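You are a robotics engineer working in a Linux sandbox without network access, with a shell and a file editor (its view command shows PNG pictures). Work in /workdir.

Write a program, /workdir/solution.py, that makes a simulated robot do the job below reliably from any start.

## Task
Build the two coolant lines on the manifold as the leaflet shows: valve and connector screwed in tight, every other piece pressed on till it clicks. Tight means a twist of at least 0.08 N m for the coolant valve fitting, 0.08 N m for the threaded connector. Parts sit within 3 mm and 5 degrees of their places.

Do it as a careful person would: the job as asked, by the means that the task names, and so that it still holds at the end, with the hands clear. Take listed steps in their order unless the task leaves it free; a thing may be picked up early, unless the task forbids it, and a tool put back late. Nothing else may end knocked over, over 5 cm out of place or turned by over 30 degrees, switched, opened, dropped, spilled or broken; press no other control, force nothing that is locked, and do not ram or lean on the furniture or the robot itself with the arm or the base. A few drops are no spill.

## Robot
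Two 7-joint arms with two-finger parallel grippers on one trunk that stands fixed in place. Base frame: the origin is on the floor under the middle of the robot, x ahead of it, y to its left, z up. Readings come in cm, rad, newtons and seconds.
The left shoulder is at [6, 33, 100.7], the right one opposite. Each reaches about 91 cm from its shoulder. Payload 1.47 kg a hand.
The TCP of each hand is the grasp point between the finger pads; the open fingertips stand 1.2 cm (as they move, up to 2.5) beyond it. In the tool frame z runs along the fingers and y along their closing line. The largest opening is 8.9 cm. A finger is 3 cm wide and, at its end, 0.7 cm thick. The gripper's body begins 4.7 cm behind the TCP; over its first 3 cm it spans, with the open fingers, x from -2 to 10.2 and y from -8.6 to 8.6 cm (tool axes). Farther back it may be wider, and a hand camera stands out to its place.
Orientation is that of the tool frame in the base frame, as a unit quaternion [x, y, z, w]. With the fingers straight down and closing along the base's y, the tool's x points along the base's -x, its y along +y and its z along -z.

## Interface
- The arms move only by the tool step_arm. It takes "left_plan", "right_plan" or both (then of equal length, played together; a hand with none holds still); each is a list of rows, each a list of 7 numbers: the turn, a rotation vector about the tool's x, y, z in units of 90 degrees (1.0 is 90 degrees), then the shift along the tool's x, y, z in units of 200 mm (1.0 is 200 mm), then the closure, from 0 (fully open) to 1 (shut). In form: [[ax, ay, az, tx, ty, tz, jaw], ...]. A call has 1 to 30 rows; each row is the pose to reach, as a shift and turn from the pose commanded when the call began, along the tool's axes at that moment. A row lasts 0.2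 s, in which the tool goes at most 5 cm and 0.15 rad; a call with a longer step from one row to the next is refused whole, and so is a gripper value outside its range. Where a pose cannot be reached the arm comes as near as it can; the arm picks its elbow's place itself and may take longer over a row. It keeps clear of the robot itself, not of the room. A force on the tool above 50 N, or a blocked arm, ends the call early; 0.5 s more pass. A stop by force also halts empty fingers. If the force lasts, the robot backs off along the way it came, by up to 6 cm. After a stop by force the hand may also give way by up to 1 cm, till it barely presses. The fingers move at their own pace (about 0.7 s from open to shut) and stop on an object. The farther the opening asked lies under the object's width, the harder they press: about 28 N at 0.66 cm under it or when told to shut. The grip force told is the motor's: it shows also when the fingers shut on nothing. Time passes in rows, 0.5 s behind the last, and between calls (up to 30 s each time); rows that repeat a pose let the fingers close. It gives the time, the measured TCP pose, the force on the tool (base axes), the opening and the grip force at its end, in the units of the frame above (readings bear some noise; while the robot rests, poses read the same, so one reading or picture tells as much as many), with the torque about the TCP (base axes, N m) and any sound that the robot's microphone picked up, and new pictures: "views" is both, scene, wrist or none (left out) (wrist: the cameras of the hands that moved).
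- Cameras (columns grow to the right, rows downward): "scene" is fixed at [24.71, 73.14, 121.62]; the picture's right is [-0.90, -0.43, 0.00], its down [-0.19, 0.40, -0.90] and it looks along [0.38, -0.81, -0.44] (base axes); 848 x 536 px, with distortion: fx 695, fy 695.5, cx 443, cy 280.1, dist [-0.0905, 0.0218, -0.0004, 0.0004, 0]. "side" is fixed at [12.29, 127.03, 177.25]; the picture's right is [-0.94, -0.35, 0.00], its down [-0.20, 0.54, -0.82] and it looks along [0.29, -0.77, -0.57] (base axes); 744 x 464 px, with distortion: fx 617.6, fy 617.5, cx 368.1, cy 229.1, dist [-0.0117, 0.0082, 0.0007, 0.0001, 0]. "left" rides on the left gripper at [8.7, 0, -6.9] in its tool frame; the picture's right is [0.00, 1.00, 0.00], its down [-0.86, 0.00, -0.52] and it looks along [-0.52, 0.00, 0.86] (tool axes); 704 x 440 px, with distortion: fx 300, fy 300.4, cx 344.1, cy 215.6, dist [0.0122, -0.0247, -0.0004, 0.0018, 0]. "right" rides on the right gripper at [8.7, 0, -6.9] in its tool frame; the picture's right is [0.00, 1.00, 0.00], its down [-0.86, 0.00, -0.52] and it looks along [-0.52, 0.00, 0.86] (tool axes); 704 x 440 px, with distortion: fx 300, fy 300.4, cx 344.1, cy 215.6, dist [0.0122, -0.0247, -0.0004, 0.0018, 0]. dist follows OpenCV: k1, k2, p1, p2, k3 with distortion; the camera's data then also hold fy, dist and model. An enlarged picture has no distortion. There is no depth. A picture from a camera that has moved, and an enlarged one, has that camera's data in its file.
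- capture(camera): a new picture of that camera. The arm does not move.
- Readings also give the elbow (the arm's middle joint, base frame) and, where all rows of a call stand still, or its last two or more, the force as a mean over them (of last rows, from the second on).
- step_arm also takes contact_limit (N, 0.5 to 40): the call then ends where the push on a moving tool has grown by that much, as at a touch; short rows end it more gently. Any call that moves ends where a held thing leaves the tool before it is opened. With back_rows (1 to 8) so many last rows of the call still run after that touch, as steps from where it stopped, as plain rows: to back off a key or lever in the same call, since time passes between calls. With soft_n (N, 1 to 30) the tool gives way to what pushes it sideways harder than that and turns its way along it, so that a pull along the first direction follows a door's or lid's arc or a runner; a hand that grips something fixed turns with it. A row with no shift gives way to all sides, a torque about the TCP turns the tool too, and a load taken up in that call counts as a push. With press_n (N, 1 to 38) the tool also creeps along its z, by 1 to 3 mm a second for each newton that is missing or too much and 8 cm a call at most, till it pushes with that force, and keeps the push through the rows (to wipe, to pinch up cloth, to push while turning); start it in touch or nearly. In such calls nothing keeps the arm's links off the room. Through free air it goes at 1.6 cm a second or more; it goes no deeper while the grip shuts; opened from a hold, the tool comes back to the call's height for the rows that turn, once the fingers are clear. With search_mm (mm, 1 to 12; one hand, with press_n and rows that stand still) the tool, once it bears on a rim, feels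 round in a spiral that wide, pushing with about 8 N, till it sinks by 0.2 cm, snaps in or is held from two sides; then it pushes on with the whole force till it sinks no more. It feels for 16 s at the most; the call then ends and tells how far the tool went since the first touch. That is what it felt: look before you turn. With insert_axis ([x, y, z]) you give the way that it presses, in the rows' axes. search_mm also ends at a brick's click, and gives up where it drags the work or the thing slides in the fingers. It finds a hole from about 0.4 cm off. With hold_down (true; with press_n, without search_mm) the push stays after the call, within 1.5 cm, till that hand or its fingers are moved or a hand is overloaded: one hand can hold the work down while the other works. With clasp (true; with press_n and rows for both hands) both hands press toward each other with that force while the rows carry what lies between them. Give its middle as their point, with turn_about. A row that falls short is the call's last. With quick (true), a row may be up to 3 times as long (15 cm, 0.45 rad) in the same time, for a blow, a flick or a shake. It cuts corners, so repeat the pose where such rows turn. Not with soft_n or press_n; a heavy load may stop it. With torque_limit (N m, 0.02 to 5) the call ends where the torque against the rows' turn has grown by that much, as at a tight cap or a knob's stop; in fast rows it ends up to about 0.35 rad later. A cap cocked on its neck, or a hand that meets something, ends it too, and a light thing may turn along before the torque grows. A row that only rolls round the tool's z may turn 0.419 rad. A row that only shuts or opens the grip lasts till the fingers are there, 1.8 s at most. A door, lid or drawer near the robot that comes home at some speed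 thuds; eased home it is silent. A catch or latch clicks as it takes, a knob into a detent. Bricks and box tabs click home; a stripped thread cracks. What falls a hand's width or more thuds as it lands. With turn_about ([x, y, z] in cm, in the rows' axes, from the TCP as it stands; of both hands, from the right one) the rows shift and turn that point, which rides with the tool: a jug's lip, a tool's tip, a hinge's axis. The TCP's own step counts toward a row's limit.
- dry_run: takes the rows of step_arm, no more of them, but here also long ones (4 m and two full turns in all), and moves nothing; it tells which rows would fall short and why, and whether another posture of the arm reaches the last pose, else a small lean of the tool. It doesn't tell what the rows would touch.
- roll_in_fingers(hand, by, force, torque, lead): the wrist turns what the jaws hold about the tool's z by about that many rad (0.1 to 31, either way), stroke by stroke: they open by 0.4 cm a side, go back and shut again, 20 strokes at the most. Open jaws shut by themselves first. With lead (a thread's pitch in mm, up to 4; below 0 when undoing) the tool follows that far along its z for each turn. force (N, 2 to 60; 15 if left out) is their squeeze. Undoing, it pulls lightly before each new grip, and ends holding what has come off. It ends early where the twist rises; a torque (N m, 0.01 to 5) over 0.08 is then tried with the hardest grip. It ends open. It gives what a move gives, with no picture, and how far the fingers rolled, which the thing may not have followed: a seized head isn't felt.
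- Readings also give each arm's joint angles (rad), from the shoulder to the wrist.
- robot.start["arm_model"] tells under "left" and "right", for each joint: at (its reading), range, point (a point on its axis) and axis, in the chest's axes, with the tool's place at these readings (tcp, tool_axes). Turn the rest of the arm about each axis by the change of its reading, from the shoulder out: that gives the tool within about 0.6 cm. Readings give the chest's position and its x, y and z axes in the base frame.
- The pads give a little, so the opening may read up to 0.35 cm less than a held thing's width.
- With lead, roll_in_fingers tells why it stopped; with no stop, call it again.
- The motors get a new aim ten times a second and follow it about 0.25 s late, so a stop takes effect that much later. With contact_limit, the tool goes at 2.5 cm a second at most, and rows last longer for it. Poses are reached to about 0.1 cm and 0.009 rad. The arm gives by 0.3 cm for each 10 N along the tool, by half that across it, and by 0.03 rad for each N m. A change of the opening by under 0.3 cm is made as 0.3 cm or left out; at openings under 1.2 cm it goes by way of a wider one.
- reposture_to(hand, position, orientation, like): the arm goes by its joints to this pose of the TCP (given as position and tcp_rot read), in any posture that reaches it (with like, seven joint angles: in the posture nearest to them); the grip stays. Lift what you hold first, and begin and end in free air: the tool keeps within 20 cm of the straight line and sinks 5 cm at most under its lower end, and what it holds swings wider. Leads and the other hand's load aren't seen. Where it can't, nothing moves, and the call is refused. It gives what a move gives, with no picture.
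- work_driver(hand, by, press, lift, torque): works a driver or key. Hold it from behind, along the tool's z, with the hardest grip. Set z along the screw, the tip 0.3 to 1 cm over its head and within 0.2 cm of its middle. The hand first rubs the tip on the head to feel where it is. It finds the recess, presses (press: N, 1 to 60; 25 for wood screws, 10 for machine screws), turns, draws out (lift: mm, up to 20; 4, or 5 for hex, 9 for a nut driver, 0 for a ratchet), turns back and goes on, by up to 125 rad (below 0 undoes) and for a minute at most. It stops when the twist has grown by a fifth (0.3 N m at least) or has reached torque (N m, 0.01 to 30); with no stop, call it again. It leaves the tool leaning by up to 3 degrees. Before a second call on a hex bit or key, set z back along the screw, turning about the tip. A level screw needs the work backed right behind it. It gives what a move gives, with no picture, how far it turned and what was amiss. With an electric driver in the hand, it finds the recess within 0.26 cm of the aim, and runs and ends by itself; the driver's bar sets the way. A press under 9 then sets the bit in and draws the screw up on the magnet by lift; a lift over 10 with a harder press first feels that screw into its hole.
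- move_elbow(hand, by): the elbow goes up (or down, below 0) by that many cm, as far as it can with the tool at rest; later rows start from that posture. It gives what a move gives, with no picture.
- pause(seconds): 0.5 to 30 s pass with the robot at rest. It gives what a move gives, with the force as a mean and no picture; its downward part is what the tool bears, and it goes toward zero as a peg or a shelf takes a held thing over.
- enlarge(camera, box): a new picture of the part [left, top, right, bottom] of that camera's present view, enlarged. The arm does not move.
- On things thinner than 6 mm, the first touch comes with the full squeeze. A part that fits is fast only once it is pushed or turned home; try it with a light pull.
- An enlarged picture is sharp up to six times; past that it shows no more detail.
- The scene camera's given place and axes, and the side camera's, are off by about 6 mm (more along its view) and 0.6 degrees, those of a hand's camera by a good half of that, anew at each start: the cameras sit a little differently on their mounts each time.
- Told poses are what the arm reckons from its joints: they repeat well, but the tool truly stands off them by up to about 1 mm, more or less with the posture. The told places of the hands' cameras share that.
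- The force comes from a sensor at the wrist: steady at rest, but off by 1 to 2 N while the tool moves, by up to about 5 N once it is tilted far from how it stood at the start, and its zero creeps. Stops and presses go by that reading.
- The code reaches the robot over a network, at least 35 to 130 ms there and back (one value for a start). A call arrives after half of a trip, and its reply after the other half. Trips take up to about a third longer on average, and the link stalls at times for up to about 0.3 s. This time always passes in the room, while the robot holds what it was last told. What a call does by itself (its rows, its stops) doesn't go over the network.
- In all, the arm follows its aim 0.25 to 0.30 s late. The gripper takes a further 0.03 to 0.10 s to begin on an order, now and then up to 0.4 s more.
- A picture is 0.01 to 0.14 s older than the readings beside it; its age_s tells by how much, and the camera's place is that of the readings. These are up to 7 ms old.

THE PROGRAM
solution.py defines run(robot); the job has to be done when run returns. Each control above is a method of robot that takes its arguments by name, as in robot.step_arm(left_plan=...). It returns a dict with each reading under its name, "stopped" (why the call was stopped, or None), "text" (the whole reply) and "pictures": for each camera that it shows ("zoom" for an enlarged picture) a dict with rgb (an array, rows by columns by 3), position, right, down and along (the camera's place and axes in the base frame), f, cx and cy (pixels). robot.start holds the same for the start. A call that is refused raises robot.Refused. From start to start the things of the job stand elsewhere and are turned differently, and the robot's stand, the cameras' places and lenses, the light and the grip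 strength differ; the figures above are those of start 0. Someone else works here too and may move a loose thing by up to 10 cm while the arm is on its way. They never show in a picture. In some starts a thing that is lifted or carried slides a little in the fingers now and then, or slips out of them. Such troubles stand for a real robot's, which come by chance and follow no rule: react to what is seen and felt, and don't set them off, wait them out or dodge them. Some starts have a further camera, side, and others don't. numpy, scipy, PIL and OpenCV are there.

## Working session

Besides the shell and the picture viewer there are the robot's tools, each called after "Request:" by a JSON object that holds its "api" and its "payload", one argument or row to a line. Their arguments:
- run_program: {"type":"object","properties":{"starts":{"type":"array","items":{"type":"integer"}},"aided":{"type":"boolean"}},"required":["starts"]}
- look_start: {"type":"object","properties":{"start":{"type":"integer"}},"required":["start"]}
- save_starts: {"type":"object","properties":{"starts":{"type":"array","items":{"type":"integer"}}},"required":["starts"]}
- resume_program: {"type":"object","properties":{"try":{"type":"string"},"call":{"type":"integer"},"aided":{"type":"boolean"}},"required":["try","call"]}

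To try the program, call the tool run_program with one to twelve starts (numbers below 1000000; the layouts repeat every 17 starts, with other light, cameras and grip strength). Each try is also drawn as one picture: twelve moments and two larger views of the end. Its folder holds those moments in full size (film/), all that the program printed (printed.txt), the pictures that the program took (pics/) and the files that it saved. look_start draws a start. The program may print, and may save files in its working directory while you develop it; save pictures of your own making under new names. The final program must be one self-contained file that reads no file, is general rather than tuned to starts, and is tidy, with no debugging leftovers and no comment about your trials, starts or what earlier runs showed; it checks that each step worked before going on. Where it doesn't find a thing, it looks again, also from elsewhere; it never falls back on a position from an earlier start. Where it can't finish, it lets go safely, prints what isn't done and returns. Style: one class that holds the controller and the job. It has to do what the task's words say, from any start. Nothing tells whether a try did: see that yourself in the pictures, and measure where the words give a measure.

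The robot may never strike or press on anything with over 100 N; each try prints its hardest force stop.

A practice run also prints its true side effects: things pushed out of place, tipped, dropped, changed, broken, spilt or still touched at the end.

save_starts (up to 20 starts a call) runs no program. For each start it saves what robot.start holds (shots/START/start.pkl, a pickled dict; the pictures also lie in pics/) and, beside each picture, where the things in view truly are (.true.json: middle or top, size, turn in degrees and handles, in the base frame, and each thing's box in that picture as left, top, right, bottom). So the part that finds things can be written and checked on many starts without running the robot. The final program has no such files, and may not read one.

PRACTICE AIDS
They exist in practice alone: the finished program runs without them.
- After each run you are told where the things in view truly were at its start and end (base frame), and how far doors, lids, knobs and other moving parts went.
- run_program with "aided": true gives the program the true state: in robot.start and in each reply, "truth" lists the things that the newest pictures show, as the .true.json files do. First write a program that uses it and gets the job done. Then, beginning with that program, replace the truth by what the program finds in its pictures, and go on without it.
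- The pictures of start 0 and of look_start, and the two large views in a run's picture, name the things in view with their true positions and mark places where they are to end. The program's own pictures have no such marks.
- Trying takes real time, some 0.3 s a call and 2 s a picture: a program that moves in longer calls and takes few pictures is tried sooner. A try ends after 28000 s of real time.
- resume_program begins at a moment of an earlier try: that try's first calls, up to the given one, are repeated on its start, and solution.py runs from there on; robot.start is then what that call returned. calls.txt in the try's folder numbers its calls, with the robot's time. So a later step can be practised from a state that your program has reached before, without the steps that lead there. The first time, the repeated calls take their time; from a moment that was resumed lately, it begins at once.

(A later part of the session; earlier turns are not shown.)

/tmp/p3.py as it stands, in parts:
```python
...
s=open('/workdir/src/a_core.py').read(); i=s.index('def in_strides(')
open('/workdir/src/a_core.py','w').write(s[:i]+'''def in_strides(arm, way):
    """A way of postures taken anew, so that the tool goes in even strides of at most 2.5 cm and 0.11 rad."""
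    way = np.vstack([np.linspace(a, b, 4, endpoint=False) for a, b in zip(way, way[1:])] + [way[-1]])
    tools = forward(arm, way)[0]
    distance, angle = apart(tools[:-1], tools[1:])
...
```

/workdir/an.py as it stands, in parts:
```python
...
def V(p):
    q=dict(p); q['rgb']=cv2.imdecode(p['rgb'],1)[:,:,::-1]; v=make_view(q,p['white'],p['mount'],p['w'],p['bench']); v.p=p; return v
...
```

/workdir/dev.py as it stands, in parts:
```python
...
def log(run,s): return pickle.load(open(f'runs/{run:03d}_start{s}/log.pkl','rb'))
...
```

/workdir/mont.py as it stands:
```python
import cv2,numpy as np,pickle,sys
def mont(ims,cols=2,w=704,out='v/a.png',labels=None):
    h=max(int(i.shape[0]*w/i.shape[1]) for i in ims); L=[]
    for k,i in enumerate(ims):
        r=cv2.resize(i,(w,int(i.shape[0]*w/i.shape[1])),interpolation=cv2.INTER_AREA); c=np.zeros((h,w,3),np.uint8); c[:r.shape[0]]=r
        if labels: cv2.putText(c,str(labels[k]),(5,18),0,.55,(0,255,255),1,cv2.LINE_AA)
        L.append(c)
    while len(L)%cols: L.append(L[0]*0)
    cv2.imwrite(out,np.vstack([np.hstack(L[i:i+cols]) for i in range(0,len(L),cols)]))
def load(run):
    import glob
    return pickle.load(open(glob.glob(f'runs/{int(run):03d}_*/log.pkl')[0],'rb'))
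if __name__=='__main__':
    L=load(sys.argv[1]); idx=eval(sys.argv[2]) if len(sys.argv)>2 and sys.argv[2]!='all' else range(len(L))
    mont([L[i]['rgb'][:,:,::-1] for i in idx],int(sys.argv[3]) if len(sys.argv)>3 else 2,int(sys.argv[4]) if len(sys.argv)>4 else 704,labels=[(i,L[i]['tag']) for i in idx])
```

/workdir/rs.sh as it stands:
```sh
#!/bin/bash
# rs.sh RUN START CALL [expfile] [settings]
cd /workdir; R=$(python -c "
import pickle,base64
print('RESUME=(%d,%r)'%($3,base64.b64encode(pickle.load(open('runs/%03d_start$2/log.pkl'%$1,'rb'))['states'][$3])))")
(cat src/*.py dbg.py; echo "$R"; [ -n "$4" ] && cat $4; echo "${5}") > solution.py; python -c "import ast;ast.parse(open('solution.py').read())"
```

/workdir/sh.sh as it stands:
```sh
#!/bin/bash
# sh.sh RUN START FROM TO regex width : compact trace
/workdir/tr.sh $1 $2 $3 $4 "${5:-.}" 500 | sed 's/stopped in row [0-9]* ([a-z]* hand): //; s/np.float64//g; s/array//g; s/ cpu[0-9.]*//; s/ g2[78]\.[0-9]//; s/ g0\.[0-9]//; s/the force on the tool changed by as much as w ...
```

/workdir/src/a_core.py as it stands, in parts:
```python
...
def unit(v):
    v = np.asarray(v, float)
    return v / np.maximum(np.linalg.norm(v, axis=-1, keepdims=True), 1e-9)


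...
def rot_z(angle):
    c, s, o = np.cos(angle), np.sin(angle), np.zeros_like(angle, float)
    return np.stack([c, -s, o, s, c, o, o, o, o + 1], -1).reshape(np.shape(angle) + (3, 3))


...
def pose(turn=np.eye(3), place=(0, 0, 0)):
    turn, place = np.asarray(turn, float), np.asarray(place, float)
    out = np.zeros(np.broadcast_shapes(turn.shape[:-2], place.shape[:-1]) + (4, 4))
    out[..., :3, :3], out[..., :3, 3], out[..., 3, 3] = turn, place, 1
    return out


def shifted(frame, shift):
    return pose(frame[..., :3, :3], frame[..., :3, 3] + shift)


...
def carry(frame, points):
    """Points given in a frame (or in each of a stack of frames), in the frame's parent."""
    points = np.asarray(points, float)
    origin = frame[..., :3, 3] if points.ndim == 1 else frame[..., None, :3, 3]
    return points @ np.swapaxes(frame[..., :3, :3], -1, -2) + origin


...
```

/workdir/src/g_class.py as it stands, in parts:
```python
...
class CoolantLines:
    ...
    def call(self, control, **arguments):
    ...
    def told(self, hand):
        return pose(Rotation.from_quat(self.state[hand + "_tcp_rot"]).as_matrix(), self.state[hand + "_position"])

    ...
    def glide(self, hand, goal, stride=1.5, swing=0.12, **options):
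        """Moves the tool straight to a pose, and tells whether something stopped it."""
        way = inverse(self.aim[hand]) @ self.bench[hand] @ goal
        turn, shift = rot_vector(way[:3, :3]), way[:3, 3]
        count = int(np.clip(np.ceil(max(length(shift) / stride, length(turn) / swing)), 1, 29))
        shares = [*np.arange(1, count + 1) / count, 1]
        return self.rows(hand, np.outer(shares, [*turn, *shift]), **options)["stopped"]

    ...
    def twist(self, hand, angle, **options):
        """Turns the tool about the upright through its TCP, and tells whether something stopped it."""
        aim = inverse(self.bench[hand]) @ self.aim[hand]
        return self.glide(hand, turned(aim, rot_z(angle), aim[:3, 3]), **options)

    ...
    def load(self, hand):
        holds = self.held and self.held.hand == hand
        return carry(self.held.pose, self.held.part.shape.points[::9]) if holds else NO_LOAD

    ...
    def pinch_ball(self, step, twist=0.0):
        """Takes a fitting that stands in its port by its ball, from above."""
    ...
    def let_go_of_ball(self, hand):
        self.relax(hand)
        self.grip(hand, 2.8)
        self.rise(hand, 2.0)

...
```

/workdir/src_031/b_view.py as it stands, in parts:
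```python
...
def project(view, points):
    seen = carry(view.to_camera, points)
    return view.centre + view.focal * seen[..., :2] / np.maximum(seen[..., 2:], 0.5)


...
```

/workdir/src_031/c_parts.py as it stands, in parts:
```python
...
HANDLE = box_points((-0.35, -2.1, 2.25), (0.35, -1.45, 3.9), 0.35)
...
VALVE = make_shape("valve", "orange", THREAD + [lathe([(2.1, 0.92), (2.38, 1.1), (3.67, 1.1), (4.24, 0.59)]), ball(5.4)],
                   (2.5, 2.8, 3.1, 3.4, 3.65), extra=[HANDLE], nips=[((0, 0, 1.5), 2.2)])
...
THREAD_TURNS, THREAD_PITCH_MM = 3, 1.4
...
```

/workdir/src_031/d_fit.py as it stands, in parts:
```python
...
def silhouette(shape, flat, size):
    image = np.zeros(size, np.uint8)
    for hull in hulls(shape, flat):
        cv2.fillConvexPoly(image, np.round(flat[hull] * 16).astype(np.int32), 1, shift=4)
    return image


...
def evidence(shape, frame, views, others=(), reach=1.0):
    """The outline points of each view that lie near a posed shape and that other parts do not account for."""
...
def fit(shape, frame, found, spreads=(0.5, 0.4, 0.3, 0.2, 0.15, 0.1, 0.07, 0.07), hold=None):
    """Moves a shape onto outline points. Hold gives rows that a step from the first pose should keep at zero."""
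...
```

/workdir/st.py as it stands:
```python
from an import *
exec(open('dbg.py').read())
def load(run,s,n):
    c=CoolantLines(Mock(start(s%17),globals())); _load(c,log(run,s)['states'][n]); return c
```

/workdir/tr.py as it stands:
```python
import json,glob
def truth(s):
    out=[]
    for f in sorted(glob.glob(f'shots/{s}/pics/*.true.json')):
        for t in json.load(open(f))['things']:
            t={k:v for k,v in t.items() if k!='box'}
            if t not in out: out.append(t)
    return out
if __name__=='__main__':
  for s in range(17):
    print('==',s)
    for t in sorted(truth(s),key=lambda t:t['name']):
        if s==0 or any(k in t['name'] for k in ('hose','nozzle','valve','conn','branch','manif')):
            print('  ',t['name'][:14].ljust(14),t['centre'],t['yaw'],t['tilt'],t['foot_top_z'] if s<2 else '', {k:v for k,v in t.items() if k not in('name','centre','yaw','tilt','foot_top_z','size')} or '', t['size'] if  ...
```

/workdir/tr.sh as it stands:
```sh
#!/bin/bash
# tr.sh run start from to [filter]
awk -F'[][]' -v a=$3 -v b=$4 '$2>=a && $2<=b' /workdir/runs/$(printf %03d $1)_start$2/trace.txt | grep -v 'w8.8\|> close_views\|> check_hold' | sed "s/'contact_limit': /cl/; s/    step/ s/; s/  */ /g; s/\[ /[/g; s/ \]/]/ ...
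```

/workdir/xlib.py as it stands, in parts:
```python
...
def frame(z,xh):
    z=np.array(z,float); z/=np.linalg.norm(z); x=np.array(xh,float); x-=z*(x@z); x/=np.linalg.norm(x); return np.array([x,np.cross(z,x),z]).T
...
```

```bash
cd /workdir && cat dev.py t19.py t20.py; for d in runs/0*; do if [ -f $d/log.pkl ]; then echo -n "$d "; fi; done
```

```text
import pickle,sys,time,glob,json,numpy as np
np.set_printoptions(precision=3,suppress=True,linewidth=160)
from tr import truth
from mont import mont
def src(pat='src/*.py'): return ''.join(open(f).read() for f in sorted(glob.glob(pat)))
def start(s): return pickle.load(open(f'shots/{s}/start.pkl','rb'))
class Mock:
    """ideal arm, no pictures"""
    def __init__(s,st,G): s.start=st; s.G=G; s.arms={h:G['arm_geometry'](st,h) for h in('left','right')}; s.n=0
    def reposture_to(s,hand,position,orientation,like):
        s.n+=1; return {'stopped':None,hand+'_position':position,hand+'_tcp_rot':orientation,hand+'_joint angles':like}
    def step_arm(s,**k): return {'stopped':None}
    def enlarge(s,camera,box): return {'pictures':{'zoom':s.start['pictures'][camera]}}
    Refused=RuntimeError
def log(run,s): return pickle.load(open(f'runs/{run:03d}_start{s}/log.pkl','rb'))
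class Mock2(Mock):
    """min-norm arm"""
    def bind(s,c): s.c=c; s.rows=0; s.el=[]
    def reply(s,h,q):
        G=s.G; T=G['forward'](s.arms[h],q)[0]
        return {'stopped':None,'text':'',h+'_position':T[:3,3],h+'_tcp_rot':G['Rotation'].from_matrix(T[:3,:3]).as_quat(),h+'_joint angles':q}
    def step_arm(s,**k):
        G=s.G; h='left' if 'left_plan' in k else 'right'; R=np.array(k[h+'_plan']); s.rows+=len(R); s.n+=1
        T=s.c.aim[h]@G['pose'](G['rot'](R[:,:3]*np.pi/2),R[:,3:6]*20); A=np.concatenate([s.c.aim[h][None],T]); d,a=G['apart'](A[:-1],A[1:]); assert d.max()<5 and a.max()<0.15 and len(R)<=30,(d.max(),a.max())
        return s.reply(h,_follow(G,s.arms[h],s.c.joints(h),np.concatenate([T,T[-1:]]))[-1])
    def move_elbow(s,hand,by):
        G=s.G; arm=s.arms[hand]; q=s.c.joints(hand); T=G['forward'](arm,q)[0]; z=lambda q:G['forward'](arm,q)[1][...,0,2]; goal=z(q)+by; s.el.append(round(by,1))
        for _ in range(100):
            g=(z(q+1e-4*np.eye(7))-z(q)); n=_follow(G,arm,q+0.05*np.sign(by)*g/np.linalg.norm(g),[T])[-1]-q
            p=_follow(G,arm,q+0.03*n/np.linalg.norm(n),[T])[-1]
            if (z(p)-z(q))*by<=0 or (goal-z(q))*by<=0: break
            q=p
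        return s.reply(hand,q)
def _follow(G,arm,q,T):
    for t in T: q=G['steer'](arm,q[None],t[None],4)[0]
    return [q]
from st import *
np.set_printoptions(precision=2,suppress=True,linewidth=200)
for s,k in ((0,78),(1,79),(2,81),(4,54)):
    c=load(31,s,k); c.robot=Mock2(start(s),globals()); c.robot.bind(c); t=time.time()
    for i,st in enumerate(c.steps):
        q=[q for q in c.loose if q.shape is st.shape][0]
        pl=c.fitting_pinch(q,st,c.hands)
        if not pl: print(s,i,'-'); continue
        h=pl.hand; arm=c.arms[h]; c.use(h)
        T=c.terrain=c.terrain_with([o for o in c.loose if o is not q]+c.steps[:i])
        b=c.best_tool(h,upright_tools(st,pl.held,pl.width,T),T); o=f"{s} {i} {h[0]}{pl.merit:.1f}/{pl.value:.1f}"
        for tool,J in((pl.tool,pl.joints),(b.tool,b.joints)):
            r0=c.robot.rows; c.robot.el=[]; c.robot.n=0
            try:
                f=c.posture(h,c.above(h,tool,4),J); c.travel(h,f.joints); o+=f" | d{abs(c.joints(h)-f.joints).max():.2f} q6 {c.joints(h)[5]:.2f} rows{c.robot.rows-r0} n{c.robot.n} el{c.robot.el}"
            except Setback as e: o+=f" | {e} {f.joints}"
        print(o.replace('np.float64',''))
    print(round(time.time()-t,1))
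from st import *
np.set_printoptions(precision=2,suppress=True,linewidth=200)
s,k=4,54
c=load(31,s,k); c.robot=Mock2(start(s),globals()); c.robot.bind(c); print(c.lane,c.shoulder('right'))
for i in (2,6):
    st=c.steps[i]; q=[q for q in c.loose if q.shape is st.shape][0]
    pl=c.fitting_pinch(q,st,c.hands); h=pl.hand; arm=c.arms[h]; c.use(h)
    T=c.terrain=c.terrain_with([o for o in c.loose if o is not q]+c.steps[:i])
    b=c.best_tool(h,upright_tools(st,pl.held,pl.width,T),T)
    for tool,J in((pl.tool,pl.joints),(b.tool,b.joints)):
        f=c.posture(h,c.above(h,tool,4),J)
        if i==6:
            print(c.joints(h),f.joints,c.tool(h)[:3,3],c.arm_places(h,f.joints)[0][:3,3],c.arm_room(h,f.joints))
            H=homing
            def homing(*a):
                w=H(*a); t=c.arm_places(h,w)[0]; r=c.arm_room(h,w); print(len(w),w[-1],np.array(apart(t[-1],c.arm_places(h,a[2])[0])),c.hand_room(h,t).min().round(1),r.min().round(1),w[r.argmin()]); return w
            import an; an.homing=homing; c.route(h,c.joints(h),f.joints); break
        c.travel(h,f.joints)
runs/004_start0 runs/006_start0 runs/007_start0 runs/010_start0 runs/011_start0 runs/012_start0 runs/013_start0 runs/014_start0 runs/015_start0 runs/016_start0 runs/019_start0 runs/019_start4 runs/020_start0 runs/020_start10 runs/020_start11 runs/020_start6 runs/021_start0 runs/021_start2 runs/021_start7 runs/022_start2 runs/023_start2 runs/024_start2 runs/026_start0 runs/026_start2 runs/027_start0 runs/027_start2 runs/029_start0 runs/031_start0 runs/031_start1 runs/031_start2 runs/031_start4 runs/037_start2 runs/037_start4 runs/038_start2 runs/039_start0 runs/039_start1 runs/039_start2 
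```

```bash
cd /workdir && ./sh.sh 39 2 152 228 . 170 | grep -v ' go \|elbow' | sed 's/ q\[.*//' | head -90
```

```text
[152] < examine valve {'score': 0.546, 'aside': 0.133, 'high': 0.515, 'tilt': 0.023, 'twist': -1.946}
[152] > turn_in_port valve
[154] s l p[0.01 3.65 12.81] F[-0.1 -0. 0.] Tz0.0 w2.77 aim-p[-0.01 -0.05 0.01] n2
[155] s l {cl8} p[0.01 3.65 11.31] F[0. -0.2 -0.1] Tz0.0 w2.77 aim-p[-0.01 -0.05 0.01] n3
[156] s l {cl8} p[0. 3.62 9.8] F[-0.1 -0. 0.1] Tz0.01 w2.77 aim-p[-0. -0.02 0.02] n6
[157] s l p[-0.02 3.46 9.79] F[1.13 -2.99 0.] Tz-0.01 w1.49 aim-p[0.02 0.16 0.01] n2
[158] s l p[0.02 3.59 10.15] F[0.21 -1.3 1.1] Tz0.01 w1.49 aim-p[-0.02 0.01 -0.06] n4
[159] s l p[0.01 3.57 10.11] F[0.3 -0.3 -0.3] Tz0.0 w1.49 aim-p[-0.01 0.03 -0.02] n18
[160] s l {cl4} p[0.01 3.52 9.81] F[0.3 -0.1 0.3] Tz0.0 w1.49 TOUCH aim-p[0. 0. 0.] n7
[161] s l p[0.01 3.52 9.81] F[0.2 -0.1 0.] Tz0.01 w1.49 aim-p[0. -0. 0.] n2
[162] s l p[0.01 3.51 9.81] F[0.2 -0.1 -0.3] Tz0.0 w2.84 aim-p[-0. 0.01 0.] n2
[163] s l {cl8} p[0.01 3.52 12.9] F[-0.2 -0.2 0.] Tz0.0 w2.84 aim-p[0. -0.01 -0.01] n4
[163] > examine valve
[173] < examine valve {'score': 0.557, 'aside': 0.034, 'high': 0.538, 'tilt': 0.009, 'twist': 0.019}
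[173] > screw_in valve
[176] s l p[-0.01 3.61 12.79] F[0.11 -0.6 0.] Tz0.0 w2.77 aim-p[0.01 -0.01 0.05] n2
[177] s l {cl8} p[0.02 3.6 11.32] F[0. -0.5 0.] Tz0.01 w2.77 aim-p[-0.02 0. 0.02] n3
[178] s l {cl8} p[-0.04 3.63 9.79] F[0.2 -0.2 -0.1] Tz0.0 w2.77 aim-p[0.04 -0.03 0.05] n6
[179] s l p[-0.04 3.62 9.81] F[0.31 -0.6 0.1] Tz0.0 w1.49 aim-p[-0. 0.01 -0.02] n2
[180] s l p[-0.06 3.55 9.8] F[-2.81 0.67 3.9] Tz0.0 w1.49 aim-p[0.06 0.05 -0.26] n4
[181] s l p[-0.09 3.55 9.76] F[-2.9 -0.03 3.1] Tz0.02 w1.49 aim-p[0.09 0.05 -0.22] n8
[182] s l p[-0.09 3.55 9.76] F[-0.2 -0.5 -0.2] Tz-0.01 w1.49 aim-p[-0. -0. 0.] n2
[183] roll l p[-0.06 3.46 9.4] F[0. -0.1 0.1] Tz0.0 w2.24 fingers rolled: 17.558 strokes: 7 
[184] s l p[-0.06 3.47 9.4] F[0.2 -0.3 0.2] Tz0.01 w1.49 aim-p[0. -0.01 -0.] n2
[185] s l p[-0.06 3.46 9.4] F[0. -0.2 0.] Tz0.0 w2.84 aim-p[-0. 0.01 0.] n2
[186] s l {cl8} p[-0.06 3.43 12.95] F[0.1 -0.4 -0.2] Tz-0.01 w2.84 aim-p[-0. 0.03 -0.02] n4
[186] > tighten valve
[189] s l p[0.05 3.67 12.89] F[-0.1 -0. -0.1] Tz-0.01 w2.84 aim-p[-0.05 -0.07 -0.] n2
[190] s l {cl8} p[0.05 3.65 10.76] F[-0.1 -0.3 0.] Tz0.0 w2.84 aim-p[-0.05 -0.05 0.04] n3
[191] s l {cl8} p[-0.02 3.6 9.33] F[0.4 -0.4 0.4] Tz0.0 w2.84 aim-p[0.02 0. -0.03] n6
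[192] s l p[-0.07 3.54 9.36] F[-1.49 -1.51 1.3] Tz-0.02 w1.49 aim-p[0.05 0.05 -0.03] n2
[193] s l p[-0.06 3.55 9.36] F[-2.08 -2.12 1.] Tz0.02 w1.49 aim-p[0.04 0.04 -0.03] n2
[194] s l p[-0.06 3.55 9.36] F[-2.19 -1.22 0.8] Tz0.01 w1.49 aim-p[0.04 0.04 -0.03] n2
[195] s l p[-0.05 3.55 9.36] F[-2.68 -2.43 0.8] Tz0.01 w1.49 aim-p[0.03 0.04 -0.03] n2
[196] s l p[-0.04 3.56 9.35] F[-2.69 -1.43 0.6] Tz0.01 w1.49 aim-p[0.02 0.03 -0.02] n2
[197] s l p[-0.03 3.57 9.35] F[-3.18 -2.03 0.] Tz0.02 w1.49 aim-p[0.01 0.03 -0.02] n2
[198] s l p[-0.03 3.57 9.35] F[-0.49 -0.8 0.4] Tz0.02 w1.49 aim-p[0.01 0.03 -0.02] n2
[199] s l p[-0.02 3.56 9.35] F[-0.09 -0.6 0.] Tz0.04 w1.49 aim-p[-0. 0.04 -0.02] n2
[200] s l p[-0.02 3.57 9.35] F[-0.2 -0.4 0.3] Tz0.05 w1.49 aim-p[-0. 0.03 -0.02] n2
[201] s l p[-0.02 3.57 9.35] F[0.1 -0.3 0.1] Tz0.07 w1.49 aim-p[-0. 0.03 -0.02] n2
[202] s l p[-0.01 3.57 9.35] F[0. -0.4 0.2] Tz0.07 w1.49 aim-p[-0.01 0.03 -0.02] n2
[203] s l p[-0.01 3.58 9.34] F[0.2 0.1 0.2] Tz0.07 w1.49 aim-p[-0.01 0.02 -0.01] n2
[204] s l p[-0.02 3.57 9.35] F[0.1 0.1 -0.3] Tz0.06 w1.49 aim-p[-0. 0.03 -0.02] n2
[205] s l p[-0.01 3.57 9.35] F[0.1 -0.4 -0.2] Tz0.12 w1.49 aim-p[-0.01 0.03 -0.02] n2
[206] s l p[0. 3.57 9.35] F[0.1 -0.4 0.4] Tz0.13 w1.49 aim-p[-0.02 0.03 -0.02] n2
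[207] s l p[0. 3.57 9.35] F[0. -0.5 0.2] Tz0.12 w1.49 aim-p[-0.02 0.03 -0.02] n2
[208] s l p[0. 3.57 9.34] F[-0.1 -0.5 0.5] Tz0.1 w1.49 aim-p[-0.02 0.03 -0.01] n2
[209] s l p[0. 3.57 9.34] F[0.01 -0.8 0.1] Tz0.04 w1.49 aim-p[0. 0. 0.] n2
[210] s l p[0. 3.57 9.34] F[-0.1 -0.2 0.3] Tz0.0 w2.84 aim-p[0. 0. 0.] n2
[211] s l {cl8} p[-0.01 3.61 12.87] F[0.1 -0.4 0.1] Tz0.0 w2.84 aim-p[0.01 -0.04 0.03] n4
[211] > tighten valve
[213] s l p[0.03 3.56 12.87] F[0.2 -0.2 -0.2] Tz0.0 w2.84 aim-p[-0.03 0.04 0.02] n2
[214] s l {cl8} p[-0.02 3.59 10.82] F[-0.1 -0.1 0.3] Tz0.0 w2.84 aim-p[0.02 0.01 -0.02] n3
[215] s l {cl8} p[0.01 3.59 9.31] F[-0.1 -0.4 0.4] Tz0.0 w2.84 aim-p[-0.01 0.01 -0.01] n7
[216] s l p[-0.06 3.53 9.33] F[-2.29 -1.02 1.2] Tz0.02 w1.49 aim-p[0.07 0.05 -0.02] n2
[217] s l p[-0.04 3.53 9.33] F[-2.49 -1.42 0.6] Tz0.14 w1.49 aim-p[0.05 0.05 -0.02] n2
[218] s l p[-0.04 3.52 9.34] F[-2.29 -1.22 0.9] Tz0.12 w1.49 aim-p[0.05 0.06 -0.03] n2
[219] s l p[-0.04 3.52 9.34] F[-0.49 -0.8 0.2] Tz0.0 w1.49 aim-p[-0. 0. -0.] n2
[220] s l p[-0.04 3.52 9.34] F[0.2 0. 0.1] Tz0.0 w2.84 aim-p[0. 0. 0.] n2
[221] s l {cl8} p[-0.01 3.46 12.89] F[0.2 -0.1 0.1] Tz0.0 w2.84 aim-p[-0.03 0.07 0.01] n4
[221] > examine valve
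[228] < examine valve {'score': 0.535, 'aside': 0.019, 'high': 0.111, 'tilt': 0.011, 'twist': -0.219}
[228] > examine valve
```

```bash
cd /workdir && cat > e11.py <<'E'
def EXP(s,robot):
    import builtins
    def yaw(tag,h='left'):
        r=robot.capture(camera=h); T=r['truth']; T=T if isinstance(T,list) else T.get('things',T)
        v=[t for t in T if 'valve' in t['name']]
        tl=s.tool(h); builtins.print(tag,v and ({k:v[0][k] for k in v[0] if k in('middle','turn','turn_deg','turned')} or v[0]),'tool %.1f'%np.degrees(np.arctan2(tl[1,0],tl[0,0])),'Tz',s.state[h+'_ft_torque'][2])
    st=s.steps[0]; yaw('begin')
    hand,tool=s.pinch_ball(st,-0.8); yaw('pinched',hand)
    s.glide(hand, shifted(tool, -0.3 * Z), 0.1); yaw('pressed',hand)
    s.twist(hand,-0.8); yaw('twisted',hand)
    s.glide(hand,s.tool(hand))
    s.call("roll_in_fingers", hand=hand, by=THREAD_TURNS * 2 * np.pi - 1.3, force=15, torque=0.06, lead=THREAD_PITCH_MM); yaw('rolled',hand)
    s.aim[hand], st.part.frame[2, 3] = s.told(hand), st.frame[2, 3]
    s.let_go_of_ball(hand); yaw('free',hand)
    hand,_=s.pinch_ball(st,-1.7); yaw('pinched',hand)
    for i in range(22):
        s.twist(hand,-0.1 if i<4 else -0.05); yaw(i,hand)
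    s.let_go_of_ball(hand); yaw('end',hand)
E
./rs.sh 39 2 173 e11.py; python -c "
import json,glob;d=json.load(open(glob.glob('shots/0/pics/*scene.true.json')[0]));print(str(d)[:500])"
```

```text
{'time_s': 0.0, 'things': [{'name': 'coolant valve fitting', 'centre': [52.1, 17.0, 72.9], 'size': [2.2, 3.2, 5.4], 'yaw': -149.0, 'tilt': 90, 'foot_top_z': [71.5, 74.4], 'box': [424, 402, 455, 439]}, {'name': 'threaded connector', 'centre': [61.8, -3.1, 73.0], 'size': [2.2, 1.9, 3.6], 'yaw': 103.0, 'tilt': 90, 'foot_top_z': [72.0, 73.9], 'box': [438, 316, 453, 331]}, {'name': 'short hose piece', 'centre': [60.2, -6.9, 73.0], 'size': [2.0, 2.0, 4.3], 'yaw': 15.0, 'tilt': 91, 'foot_top_z': [72.0,
```

Request:
{"api": "resume_program", "payload": {
  "try": "039_start2",
  "call": 173,
  "aided": true
}}

```text
start 2: the program ran to its end; ended at 450 s after 76 calls; force stops 0; side effects: none; picture: runs/040_start2/film.png
truly, at the start (base frame, cm): coolant valve fitting middle [74.0, 21.5, 72.9], turned -178.0 degrees; threaded connector middle [56.1, -3.8, 73.0], turned -156.0 degrees; short hose piece middle [62.5, -9.6, 73.0], turned -134.0 degrees; two-way branch middle [67.1, 5.6, 73.2], turned -179.0 degrees; round nozzle middle [50.4, -7.4, 72.8], turned -168.0 degrees; round nozzle middle [60.7, -21.9, 73.8], turned 33.0 degrees; long hose piece middle [74.2, -14.6, 73.0], turned -159.0 degrees; flat nozzle middle [71.9, -7.4, 72.8], turned 49.0 degrees; knurled chuck nut middle [58.2, 36.7, 74.3], turned -90.0 degrees; hose board middle [62.0, 22.7, 73.0], turned -90.0 degrees; depth stop middle [64.8, 36.7, 74.5], turned -90.0 degrees; chuck parts board middle [64.0, 36.7, 73.2], turned -90.0 degrees; long steel blank middle [70.6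, 36.7, 77.2], turned -90.0 degrees; hose board middle [60.0, -20.5, 73.0], turned -93.0 degrees
truly, at the end (base frame, cm): coolant valve fitting middle [61.5, 3.9, 77.4], turned -107.0 degrees; threaded connector middle [56.1, -3.8, 73.0], turned -156.0 degrees; short hose piece middle [62.5, -9.6, 73.0], turned -134.0 degrees; two-way branch middle [67.1, 5.6, 73.2], turned -179.0 degrees; round nozzle middle [50.4, -7.4, 72.8], turned -168.0 degrees; round nozzle middle [60.7, -21.9, 73.8], turned 33.0 degrees; long hose piece middle [74.2, -14.6, 73.0], turned -159.0 degrees; flat nozzle middle [71.9, -7.4, 72.8], turned 49.0 degrees; hose board middle [62.0, 22.7, 73.0], turned -90.0 degrees; coolant line leaflet middle [86.9, -1.7, 86.7], turned -92.0 degrees; hose board middle [60.0, -20.5, 73.0], turned -93.0 degrees; depth stop middle [64.8, 36.7, 74.5], turned -90.0 degrees; knurled chuck nut middle [58.2, 36.7, 74.3], turned -90.0 degrees; long steel blank middle [70.6, 36.7, 77.2], turned -90.0 degrees; chuck parts board middle [64.0, 36.7, 73.2], turned -90.0 degrees; door middle [-5.0, -57.2, 99.9], turned to 0.0 degrees (shut 0.0, open 100.0)
truly, parts that move: door turns from 0 (shut) to 100 (open) degrees: 0 at the start, 0 to 0 on the way, 0 at the end
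4.4 Tz 0.01
8 {'name': 'coolant valve fitting', 'centre': [61.5, 3.7, 77.4], 'size': [2.2, 3.2, 5.4], 'yaw': -80.0, 'tilt': 0, 'foot_top_z': [74.7, 80.1]} tool -97.3 Tz 0.01
9 {'name': 'coolant valve fitting', 'centre': [61.5, 3.7, 77.4], 'size': [2.2, 3.2, 5.4], 'yaw': -82.0, 'tilt': 0, 'foot_top_z': [74.7, 80.1]} tool -99.8 Tz 0.03
10 {'name': 'coolant valve fitting', 'centre': [61.5, 3.8, 77.4], 'size': [2.2, 3.2, 5.4], 'yaw': -85.0, 'tilt': 0, 'foot_top_z': [74.7, 80.1]} tool -102.8 Tz 0.05
11 {'name': 'coolant valve fitting', 'centre': [61.5, 3.8, 77.4], 'size': [2.2, 3.2, 5.4], 'yaw': -88.0, 'tilt': 0, 'foot_top_z': [74.7, 80.1]} tool -105.6 Tz 0.06
12 {'name': 'coolant valve fitting', 'centre': [61.5, 3.8, 77.4], 'size': [2.2, 3.2, 5.4], 'yaw': -91.0, 'tilt': 0, 'foot_top_z': [74.7, 80.1]} tool -108.3 Tz 0.06
13 {'name': 'coolant valve fitting', 'centre': [61.5, 3.8, 77.4], 'size': [2.2, 3.2, 5.4], 'yaw': -94.0, 'tilt': 0, 'foot_top_z': [74.7, 80.1]} tool -111.2 Tz 0.09
14 {'name': 'coolant valve fitting', 'centre': [61.5, 3.9, 77.4], 'size': [2.2, 3.2, 5.4], 'yaw': -97.0, 'tilt': 0, 'foot_top_z': [74.7, 80.1]} tool -114.3 Tz 0.1
15 {'name': 'coolant valve fitting', 'centre': [61.5, 3.9, 77.4], 'size': [2.2, 3.2, 5.4], 'yaw': -99.0, 'tilt': 0, 'foot_top_z': [74.7, 80.1]} tool -116.8 Tz 0.14
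16 {'name': 'coolant valve fitting', 'centre': [61.5, 3.9, 77.4], 'size': [2.2, 3.2, 5.4], 'yaw': -102.0, 'tilt': 0, 'foot_top_z': [74.7, 80.1]} tool -119.6 Tz 0.09
17 {'name': 'coolant valve fitting', 'centre': [61.5, 3.9, 77.4], 'size': [2.2, 3.2, 5.4], 'yaw': -105.0, 'tilt': 0, 'foot_top_z': [74.7, 80.1]} tool -122.6 Tz 0.14
18 {'name': 'coolant valve fitting', 'centre': [61.5, 3.9, 77.4], 'size': [2.2, 3.2, 5.4], 'yaw': -107.0, 'tilt': 0, 'foot_top_z': [74.7, 80.1]} tool -125.3 Tz 0.15
19 {'name': 'coolant valve fitting', 'centre': [61.5, 3.9, 77.4], 'size': [2.2, 3.2, 5.4], 'yaw': -107.0, 'tilt': 0, 'foot_top_z': [74.7, 80.1]} tool -128.4 Tz 0.17
20 {'name': 'coolant valve fitting', 'centre': [61.5, 3.9, 77.4], 'size': [2.2, 3.2, 5.4], 'yaw': -107.0, 'tilt': 0, 'foot_top_z': [74.7, 80.1]} tool -131.3 Tz 0.15
21 {'name': 'coolant valve fitting', 'centre': [61.5, 3.9, 77.4], 'size': [2.2, 3.2, 5.4], 'yaw': -107.0, 'tilt': 0, 'foot_top_z': [74.7, 80.1]} tool -134.1 Tz 0.11
end {'name': 'coolant valve fitting', 'centre': [61.5, 3.9, 77.4], 'size': [2.2, 3.2, 5.4], 'yaw': -107.0, 'tilt': 0, 'foot_top_z': [74.7, 80.1]} tool -134.2 Tz 0.0
calls 217 clock 449 cpu 3
```

```bash
cd /workdir && sed "s/{'name.*'centre': //; s/'size.*'yaw'://; s/'tilt.*}//" runs/040_start2/printed.txt | head -20; grep -n "yaw\|turned" runs/01[3-9]_start0/printed.txt runs/02*/printed.txt 2>/dev/null | cut -c1-170 | head -20
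```

```text
begin [61.5, 3.8, 77.8],  -91.0,  tool -87.3 Tz 0.03
pinched [61.6, 3.9, 77.9],  -93.0,  tool -29.8 Tz 0.0
pressed [61.6, 3.9, 77.9],  -94.0,  tool -30.3 Tz 0.01
twisted [61.7, 4.2, 77.8],  -138.0,  tool -76.1 Tz -0.01
rolled [61.7, 3.4, 77.4],  -41.0,  tool 177.9 Tz 0.0
free [61.7, 3.4, 77.4],  -42.0,  tool 177.9 Tz -0.01
pinched [61.7, 3.4, 77.4],  -42.0,  tool -59.9 Tz -0.02
0 [61.6, 3.5, 77.4],  -48.0,  tool -65.6 Tz 0.02
1 [61.6, 3.5, 77.4],  -53.0,  tool -71.3 Tz 0.01
2 [61.6, 3.5, 77.4],  -59.0,  tool -77.4 Tz 0.0
3 [61.6, 3.6, 77.4],  -65.0,  tool -82.8 Tz 0.0
4 [61.5, 3.6, 77.4],  -68.0,  tool -85.6 Tz 0.01
5 [61.5, 3.6, 77.4],  -71.0,  tool -88.6 Tz 0.0
6 [61.5, 3.7, 77.4],  -74.0,  tool -91.4 Tz 0.02
7 [61.5, 3.7, 77.4],  -77.0,  tool -94.4 Tz 0.01
8 [61.5, 3.7, 77.4],  -80.0,  tool -97.3 Tz 0.01
9 [61.5, 3.7, 77.4],  -82.0,  tool -99.8 Tz 0.03
10 [61.5, 3.8, 77.4],  -85.0,  tool -102.8 Tz 0.05
11 [61.5, 3.8, 77.4],  -88.0,  tool -105.6 Tz 0.06
12 [61.5, 3.8, 77.4],  -91.0,  tool -108.3 Tz 0.06
runs/025_start2/printed.txt:1:open p [62.05, 3.87, 81.85] F [-0.2, -0.4, -0.1] T [0.06, -0.04, 0.0] w 2.77 None {'centre': [62.2, 4.3, 77.8], 'yaw': 160.0, 'tilt': 0}
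runs/025_start2/printed.txt:2:shut p [61.95, 3.82, 81.84] F [-2.4, -0.9, 0.4] T [0.04, 0.09, -0.01] w 1.49 None {'centre': [62.2, 4.3, 77.8], 'yaw': 160.0, 'tilt': 0}
runs/025_start2/printed.txt:3:ccw.15 p [61.92, 3.83, 81.84] F [-2.8, -1.1, 0.2] T [0.04, 0.02, -0.17] w 1.45 None {'centre': [62.2, 4.3, 77.8], 'yaw': 163.0, 'tilt': 0}
runs/025_start2/printed.txt:4:ccw.45 p [61.94, 3.75, 81.84] F [-2.7, -1.4, 0.2] T [0.05, 0.02, -0.12] w 1.49 None {'centre': [62.2, 4.3, 77.8], 'yaw': 162.0, 'tilt': 0}
runs/025_start2/printed.txt:5:open p [61.99, 3.83, 81.85] F [0.1, -0.1, -0.2] T [0.01, 0.0, 0.0] w 2.51 None {'centre': [62.2, 4.3, 77.8], 'yaw': 162.0, 'tilt': 0}
runs/025_start2/printed.txt:6:back p [62.0, 3.81, 81.9] F [0.0, -0.3, 0.0] T [0.06, 0.0, 0.0] w 2.51 None {'centre': [62.2, 4.3, 77.8], 'yaw': 162.0, 'tilt': 0}
runs/025_start2/printed.txt:7:shut p [61.97, 3.75, 81.79] F [-2.1, -1.5, 0.3] T [0.04, 0.11, -0.07] w 1.49 None {'centre': [62.2, 4.3, 77.8], 'yaw': 162.0, 'tilt': 0}
runs/025_start2/printed.txt:8:lift.1 p [61.97, 3.76, 81.79] F [-1.6, -2.0, -0.1] T [-0.01, 0.08, -0.05] w 1.49 None {'centre': [62.2, 4.3, 77.8], 'yaw': 162.0, 'tilt': 0}
runs/025_start2/printed.txt:9:lift.2 p [62.04, 3.84, 82.03] F [-0.5, -0.7, -0.2] T [0.04, 0.04, 0.0] w 1.49 None {'centre': [62.2, 4.4, 78.1], 'yaw': 163.0, 'tilt': 0}
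runs/025_start2/printed.txt:10:ccw.15 p [62.03, 3.83, 82.02] F [-0.2, -0.4, 0.1] T [0.06, -0.01, 0.0] w 1.49 None {'centre': [62.2, 4.4, 78.0], 'yaw': 171.0, 'tilt': 0}
runs/025_start2/printed.txt:11:ccw.75 p [62.03, 3.86, 82.06] F [0.0, -0.7, -0.4] T [0.11, -0.01, 0.0] w 1.49 None {'centre': [61.9, 4.4, 78.1], 'yaw': -154.0, 'tilt': 2}
runs/025_start2/printed.txt:12:down p [62.03, 3.82, 81.87] F [0.1, -0.3, 0.4] T [0.05, -0.01, 0.01] w 1.49 None {'centre': [61.8, 4.3, 77.9], 'yaw': -155.0, 'tilt': 2}
runs/025_start2/printed.txt:13:open p [62.03, 3.82, 81.87] F [0.2, -0.3, -0.1] T [0.05, 0.02, 0.0] w 2.51 None {'centre': [61.8, 4.3, 77.8], 'yaw': -153.0, 'tilt': 0}
runs/029_start0/printed.txt:1:[151] pinched yaw -87.0 [61.5, 8.8, 77.8] F 0.6 T 0.0 z 9.81 ty -59.8
runs/029_start0/printed.txt:2:[152] pushed yaw -87.0 [61.6, 8.8, 77.8] F 5.4 T 0.0 z 9.81 ty -59.8
runs/029_start0/printed.txt:3:[153] turned yaw -133.0 [61.6, 9.1, 77.8] F 5.5 T 0.02 z 9.79 ty -105.5
runs/029_start0/printed.txt:4:[155] rolled yaw 29.0 [62.2, 8.4, 77.5] F 0.0 T 0.0 z 9.57 ty -122.9
runs/029_start0/printed.txt:12:[158] regrip yaw 29.0 [62.2, 8.4, 77.5] F 0.4 T -0.02 z 9.59 ty -126.2
runs/029_start0/printed.txt:13:[159] step yaw -56.0 [61.6, 8.5, 77.4] F 0.3 T -0.01 z 9.57 ty 147.8
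runs/029_start0/printed.txt:14:[160] step yaw -68.0 [61.5, 8.6, 77.4] F 0.3 T -0.01 z 9.58 ty 136.5
```

```bash
cd /workdir && cat runs/029_start0/printed.txt | cut -c1-120 | head -50; cat e8.py | head -40
```

```text
[151] pinched yaw -87.0 [61.5, 8.8, 77.8] F 0.6 T 0.0 z 9.81 ty -59.8
[152] pushed yaw -87.0 [61.6, 8.8, 77.8] F 5.4 T 0.0 z 9.81 ty -59.8
[153] turned yaw -133.0 [61.6, 9.1, 77.8] F 5.5 T 0.02 z 9.79 ty -105.5
[155] rolled yaw 29.0 [62.2, 8.4, 77.5] F 0.0 T 0.0 z 9.57 ty -122.9
[155] 1, -31.0, 124.92]
chest position: [0.0, 0.0, 100.71]
chest axes: [[1.0, 0.0, 0.0], [0.0, 1.0, 0.0], [0.0, 0.0, 1.0]]
fingers rolled: 16.005
strokes: 7
[156] [ 0.11  0.68  0.38  1.58 -0.3   0.94 -1.56]
[157] [ 0.1   0.68  0.39  1.58 -0.31  0.94 -1.61]
[158] regrip yaw 29.0 [62.2, 8.4, 77.5] F 0.4 T -0.02 z 9.59 ty -126.2
[159] step yaw -56.0 [61.6, 8.5, 77.4] F 0.3 T -0.01 z 9.57 ty 147.8
[160] step yaw -68.0 [61.5, 8.6, 77.4] F 0.3 T -0.01 z 9.58 ty 136.5
[161] step yaw -74.0 [61.5, 8.7, 77.4] F -0.1 T -0.01 z 9.58 ty 130.7
[162] step yaw -79.0 [61.5, 8.7, 77.4] F -0.3 T 0.0 z 9.57 ty 125.1
[163] step yaw -80.0 [61.5, 8.7, 77.4] F 0.4 T 0.0 z 9.57 ty 124.4
[164] step yaw -80.0 [61.5, 8.7, 77.4] F 0.0 T 0.0 z 9.57 ty 124.4
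[165] step yaw -80.0 [61.5, 8.7, 77.4] F 0.2 T 0.02 z 9.57 ty 124.4
[166] step yaw -80.0 [61.5, 8.7, 77.4] F -0.2 T 0.04 z 9.57 ty 124.0
[167] step yaw -80.0 [61.5, 8.7, 77.4] F 0.0 T -0.01 z 9.57 ty 123.3
[168] step yaw -80.0 [61.5, 8.7, 77.4] F 0.1 T -0.02 z 9.57 ty 123.3
[169] step yaw -80.0 [61.5, 8.7, 77.4] F 0.1 T -0.03 z 9.58 ty 123.3
[170] open yaw -80.0 [61.5, 8.7, 77.4] F 0.3 T -0.01 z 9.59 ty 123.2
calls 170 clock 327 cpu 2
def EXP(s,robot):
    step=s.steps[0]
    def T(tag):
        r=robot.capture(camera='left'); t=[x for x in r['truth'] if 'valve' in x['name']]
        print(tag,'yaw',t and t[0]['yaw'],t and t[0]['centre'],'F',s.state['left_ft_force'][2],'T',s.state['left_ft_torque'][2],'z',round(s.tool('left')[2,3],2),'ty',round(np.degrees(np.arctan2(s.tool('left')[1,0],s.tool('left')[0,0])),1))
    hand,tool=s.pinch_ball(step,-0.8); T('pinched')
    tool=shifted(tool,-0.3*Z); s.glide(hand,tool,0.1); T('pushed')
    s.glide(hand,turned(tool,rot_z(-0.8),tool[:3,3])); T('turned'); s.glide(hand,s.tool(hand))
    r=s.call("roll_in_fingers", hand=hand, by=16, force=15, torque=TIGHT_NM, lead=THREAD_PITCH_MM); s.aim[hand]=s.told(hand); T('rolled'); print(r['text'][-150:])
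    s.grip(hand,2.8)
    tool=s.tool(hand); print(s.joints(hand))
    q=s.joints(hand)[6]; s.rows(hand,[[0,0,(-1.5-q)*i/15,0,0,0] for i in range(1,16)]); print(s.joints(hand))
    s.grip(hand,0.0); T('regrip')
    for a in [1.5,.2]+[0.1]*9:
        s.rows(hand,[[0,0,a*min(i,6)/6,0,0,0] for i in range(1,9)]); T('step')
    s.grip(hand,2.8); T('open')
```

```bash
cd /workdir && cat runs/030_start0/printed.txt | cut -c1-120 | head -40; cat e9.py | head -30; grep -n "tighten connector" -A22 runs/039_start2/trace.txt | grep -o 'Tz[-0-9.]*' | tr '\n' ' '
```

```text
back Fz 0.0 Tz -0.01 q7 -0.562 None -80.0
shut Fz 0.2 Tz 0.03 q7 -0.562 None -80.0
cw Fz 0.1 Tz 0.14 q7 -0.623 None -83.0
cw Fz -0.2 Tz 0.16 q7 -0.693 None -86.0
cw Fz 0.2 Tz 0.16 q7 -0.763 None -89.0
cw Fz -0.4 Tz 0.19 q7 -0.836 None -92.0
cw Fz -0.1 Tz 0.22 q7 -0.901 None -93.0
cw Fz -0.4 Tz 0.19 q7 -0.977 None -93.0
cw Fz -0.1 Tz 0.22 q7 -1.042 None -93.0
cw Fz -0.1 Tz 0.26 q7 -1.115 None -93.0
cw Fz -0.3 Tz 0.29 q7 -1.18 None -95.0
cw Fz -0.4 Tz 0.32 q7 -1.25 None -99.0
open Fz 0.0 Tz -0.01 q7 -1.25 None -99.0
ccw Fz -0.3 Tz 0.15 q7 -1.187 None -99.0
ccw Fz -0.2 Tz 0.09 q7 -1.119 None -99.0
ccw Fz -0.1 Tz 0.08 q7 -1.049 None -99.0
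ccw Fz 0.1 Tz 0.13 q7 -0.979 None -99.0
ccw Fz -0.4 Tz 0.04 q7 -0.908 None -99.0
import pickle
def run(robot):
    np.set_printoptions(precision=2,suppress=True)
    h='left'; arm=arm_geometry(robot.start,h); st=dict(robot.start); out=[]
    def told(): return pose(Rotation.from_quat(st[h+'_tcp_rot']).as_matrix(),st[h+'_position'])
    S=dict(aim=told())
    def play(Ts):
        rows=[]
        for T in Ts:
            w=inverse(S['aim'])@T; rows.append([*map(float,rot_vector(w[:3,:3])/(np.pi/2)),*map(float,w[:3,3]/20),0.0])
        q0=st[h+'_joint angles']; r=robot.step_arm(left_plan=rows); st.update(r); out.append((q0,np.array(Ts),r[h+'_joint angles'],told(),r['clock'])); S['aim']=Ts[-1]
        if r['stopped']: print(r['stopped']); S['aim']=told()
    def go(q,chunk):
        q0=np.array(st[h+'_joint angles']); n=int(abs(q-q0).sum()/0.09)+2
        Ts=forward(arm,np.linspace(q0,q,n))[0][1:]
        for i in range(0,len(Ts),chunk): play(Ts[i:i+chunk])
        print('plan',q,'got',np.array(st[h+'_joint angles']),'miss',round(length((told()-Ts[-1])[:3,3]),2))
    print(st[h+'_joint angles'])
    for i in range(3): play([S['aim']]*10); print(st[h+'_joint angles'])
    rng=np.random.default_rng(1)
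    Q=[[0.1,0.2,0,1.9,0,1.0,-1],[0.1,0.3,0,1.7,0,1.1,1.0],[0.3,0.1,-0.1,2.2,0.2,0.3,0.1],[0.7,0.3,-0.4,2.3,0.6,-0.6,0.1],[0.96,0.6,-0.36,2.2,1.0,-1.1,0.3],[0.3,0.1,-0.1,2.2,0.2,0.3,0.1],
       [-0.3,0.3,0.3,1.6,-0.8,1.3,-1.5],[-0.4,-0.6,0.1,2.4,0,1.3,1.2],[0.4,0.4,-0.5,1.4,1.0,1.6,2.0],[0.1,0.2,0,1.9,0,1.0,0]]
    for i,q in enumerate(Q): go(np.array(q,float),4 if i%2 else 12)
    r=robot.move_elbow(hand=h,by=-4); print(st[h+'_elbow'],r[h+'_elbow'],r[h+'_joint angles']); st.update(r)
    for i in range(2): play([S['aim']]*10); print(st[h+'_joint angles'])
    pickle.dump(out,open('ik.pkl','wb'))
Tz0.0 Tz0.0 Tz0.0 Tz-0.01 Tz0.04 Tz0.06 Tz0.06 Tz0.07 Tz0.08 Tz0.08 Tz0.09 Tz0.12 Tz0.1 Tz0.11 Tz0.12 Tz0.1 Tz0.14 Tz0.12 Tz0.09 Tz-0.01 Tz-0.01 
```

```bash
cd /workdir && python - <<'E'
from an import *
P=log(39,2)['pics']; idx=[i for i,p in enumerate(P) if 145<p['n']<=235 and 'examine' in p['tag']]; print(idx)
mont([np.clip(V(P[i]).rgb*1.8,0,255).astype(np.uint8)[:,:,::-1].copy() for i in idx],4,400,labels=[str(P[i]['n']) for i in idx])
E
```

```text
[37, 38, 39, 40, 41, 42, 43, 44]
```

View /workdir/v/a.png

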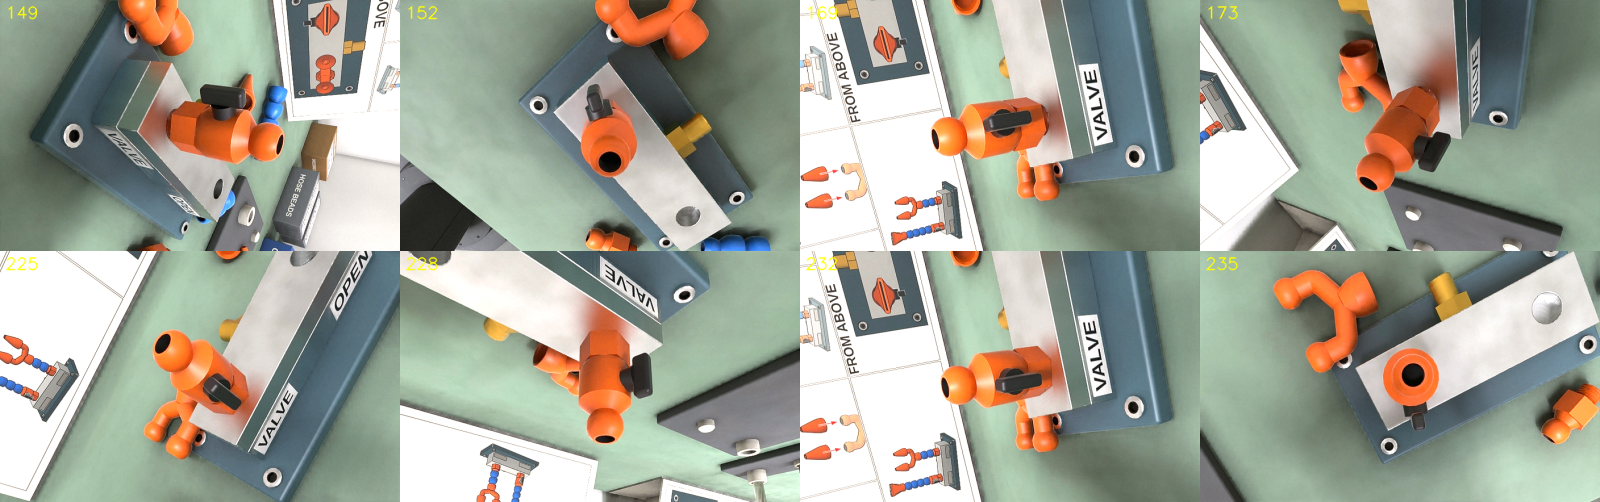

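```bash
cd /workdir && cat > t21.py <<'E'
from an import *
P=log(39,2)['pics']; ims=[]
for i,yaw,z in((39,-91,3.1),(40,-91,3.1),(41,-107,2.7),(42,-107,2.7),(43,-107,2.7),(44,-107,2.7)):
    v=V(P[i]); f=pose(rot_z(np.radians(yaw)),(0,3.6,z))
    ax=v.to_camera[:3,:3]; hold=np.vstack([np.hstack([np.zeros((3,3)),30*np.eye(3)]),np.r_[30*unit(f[:3,3]+2.7*Z-v.eye),0,0,0]])
    g=fit(VALVE,f,evidence(VALVE,f,[v],[],0.4),(0.2,0.1,0.07,0.05,0.05),hold); print(i,(g-f)[:3,3])
    im=np.clip(v.rgb*2.2,0,255).astype(np.uint8)[:,:,::-1].copy()
    cv2.polylines(im,[(cv2.convexHull(project(v,carry(g,HANDLE)).astype(np.float32))*16).astype(np.int32)],True,(0,255,0),1,cv2.LINE_AA,4)
    for cc in cv2.findContours(silhouette(VALVE,project(v,carry(g,VALVE.points)),v.open.shape),cv2.RETR_LIST,1)[0]: cv2.polylines(im,[cc],True,(255,255,255),1)
    c=project(v,carry(g,3*Z)).astype(int); r=130; im=cv2.copyMakeBorder(im,r,r,r,r,0); ims.append(cv2.resize(im[c[1]:c[1]+2*r,c[0]:c[0]+2*r],(520,520),interpolation=cv2.INTER_CUBIC)); print(v.rgb.shape, v.soft[tuple(project(v,carry(g,HANDLE.mean(0))).astype(int)[::-1])])
mont(ims,3,520)
E
python t21.py
```

```text
39 [ 0.058 -0.055  0.12 ]
(442, 704, 3) [28.326 28.677 27.45 ]
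40 [0.071 0.025 0.083]
(442, 704, 3) [16.245 16.031 13.446]
41 [ 0.099 -0.02   0.109]
(442, 704, 3) [24.317 26.086 23.691]
42 [0.025 0.007 0.037]
(442, 704, 3) [24.302 21.548 20.632]
43 [ 0.046 -0.037  0.087]
(442, 704, 3) [28.316 29.133 27.696]
44 [ 0.012 -0.065  0.004]
(442, 704, 3) [37.188 35.775 34.75 ]
```

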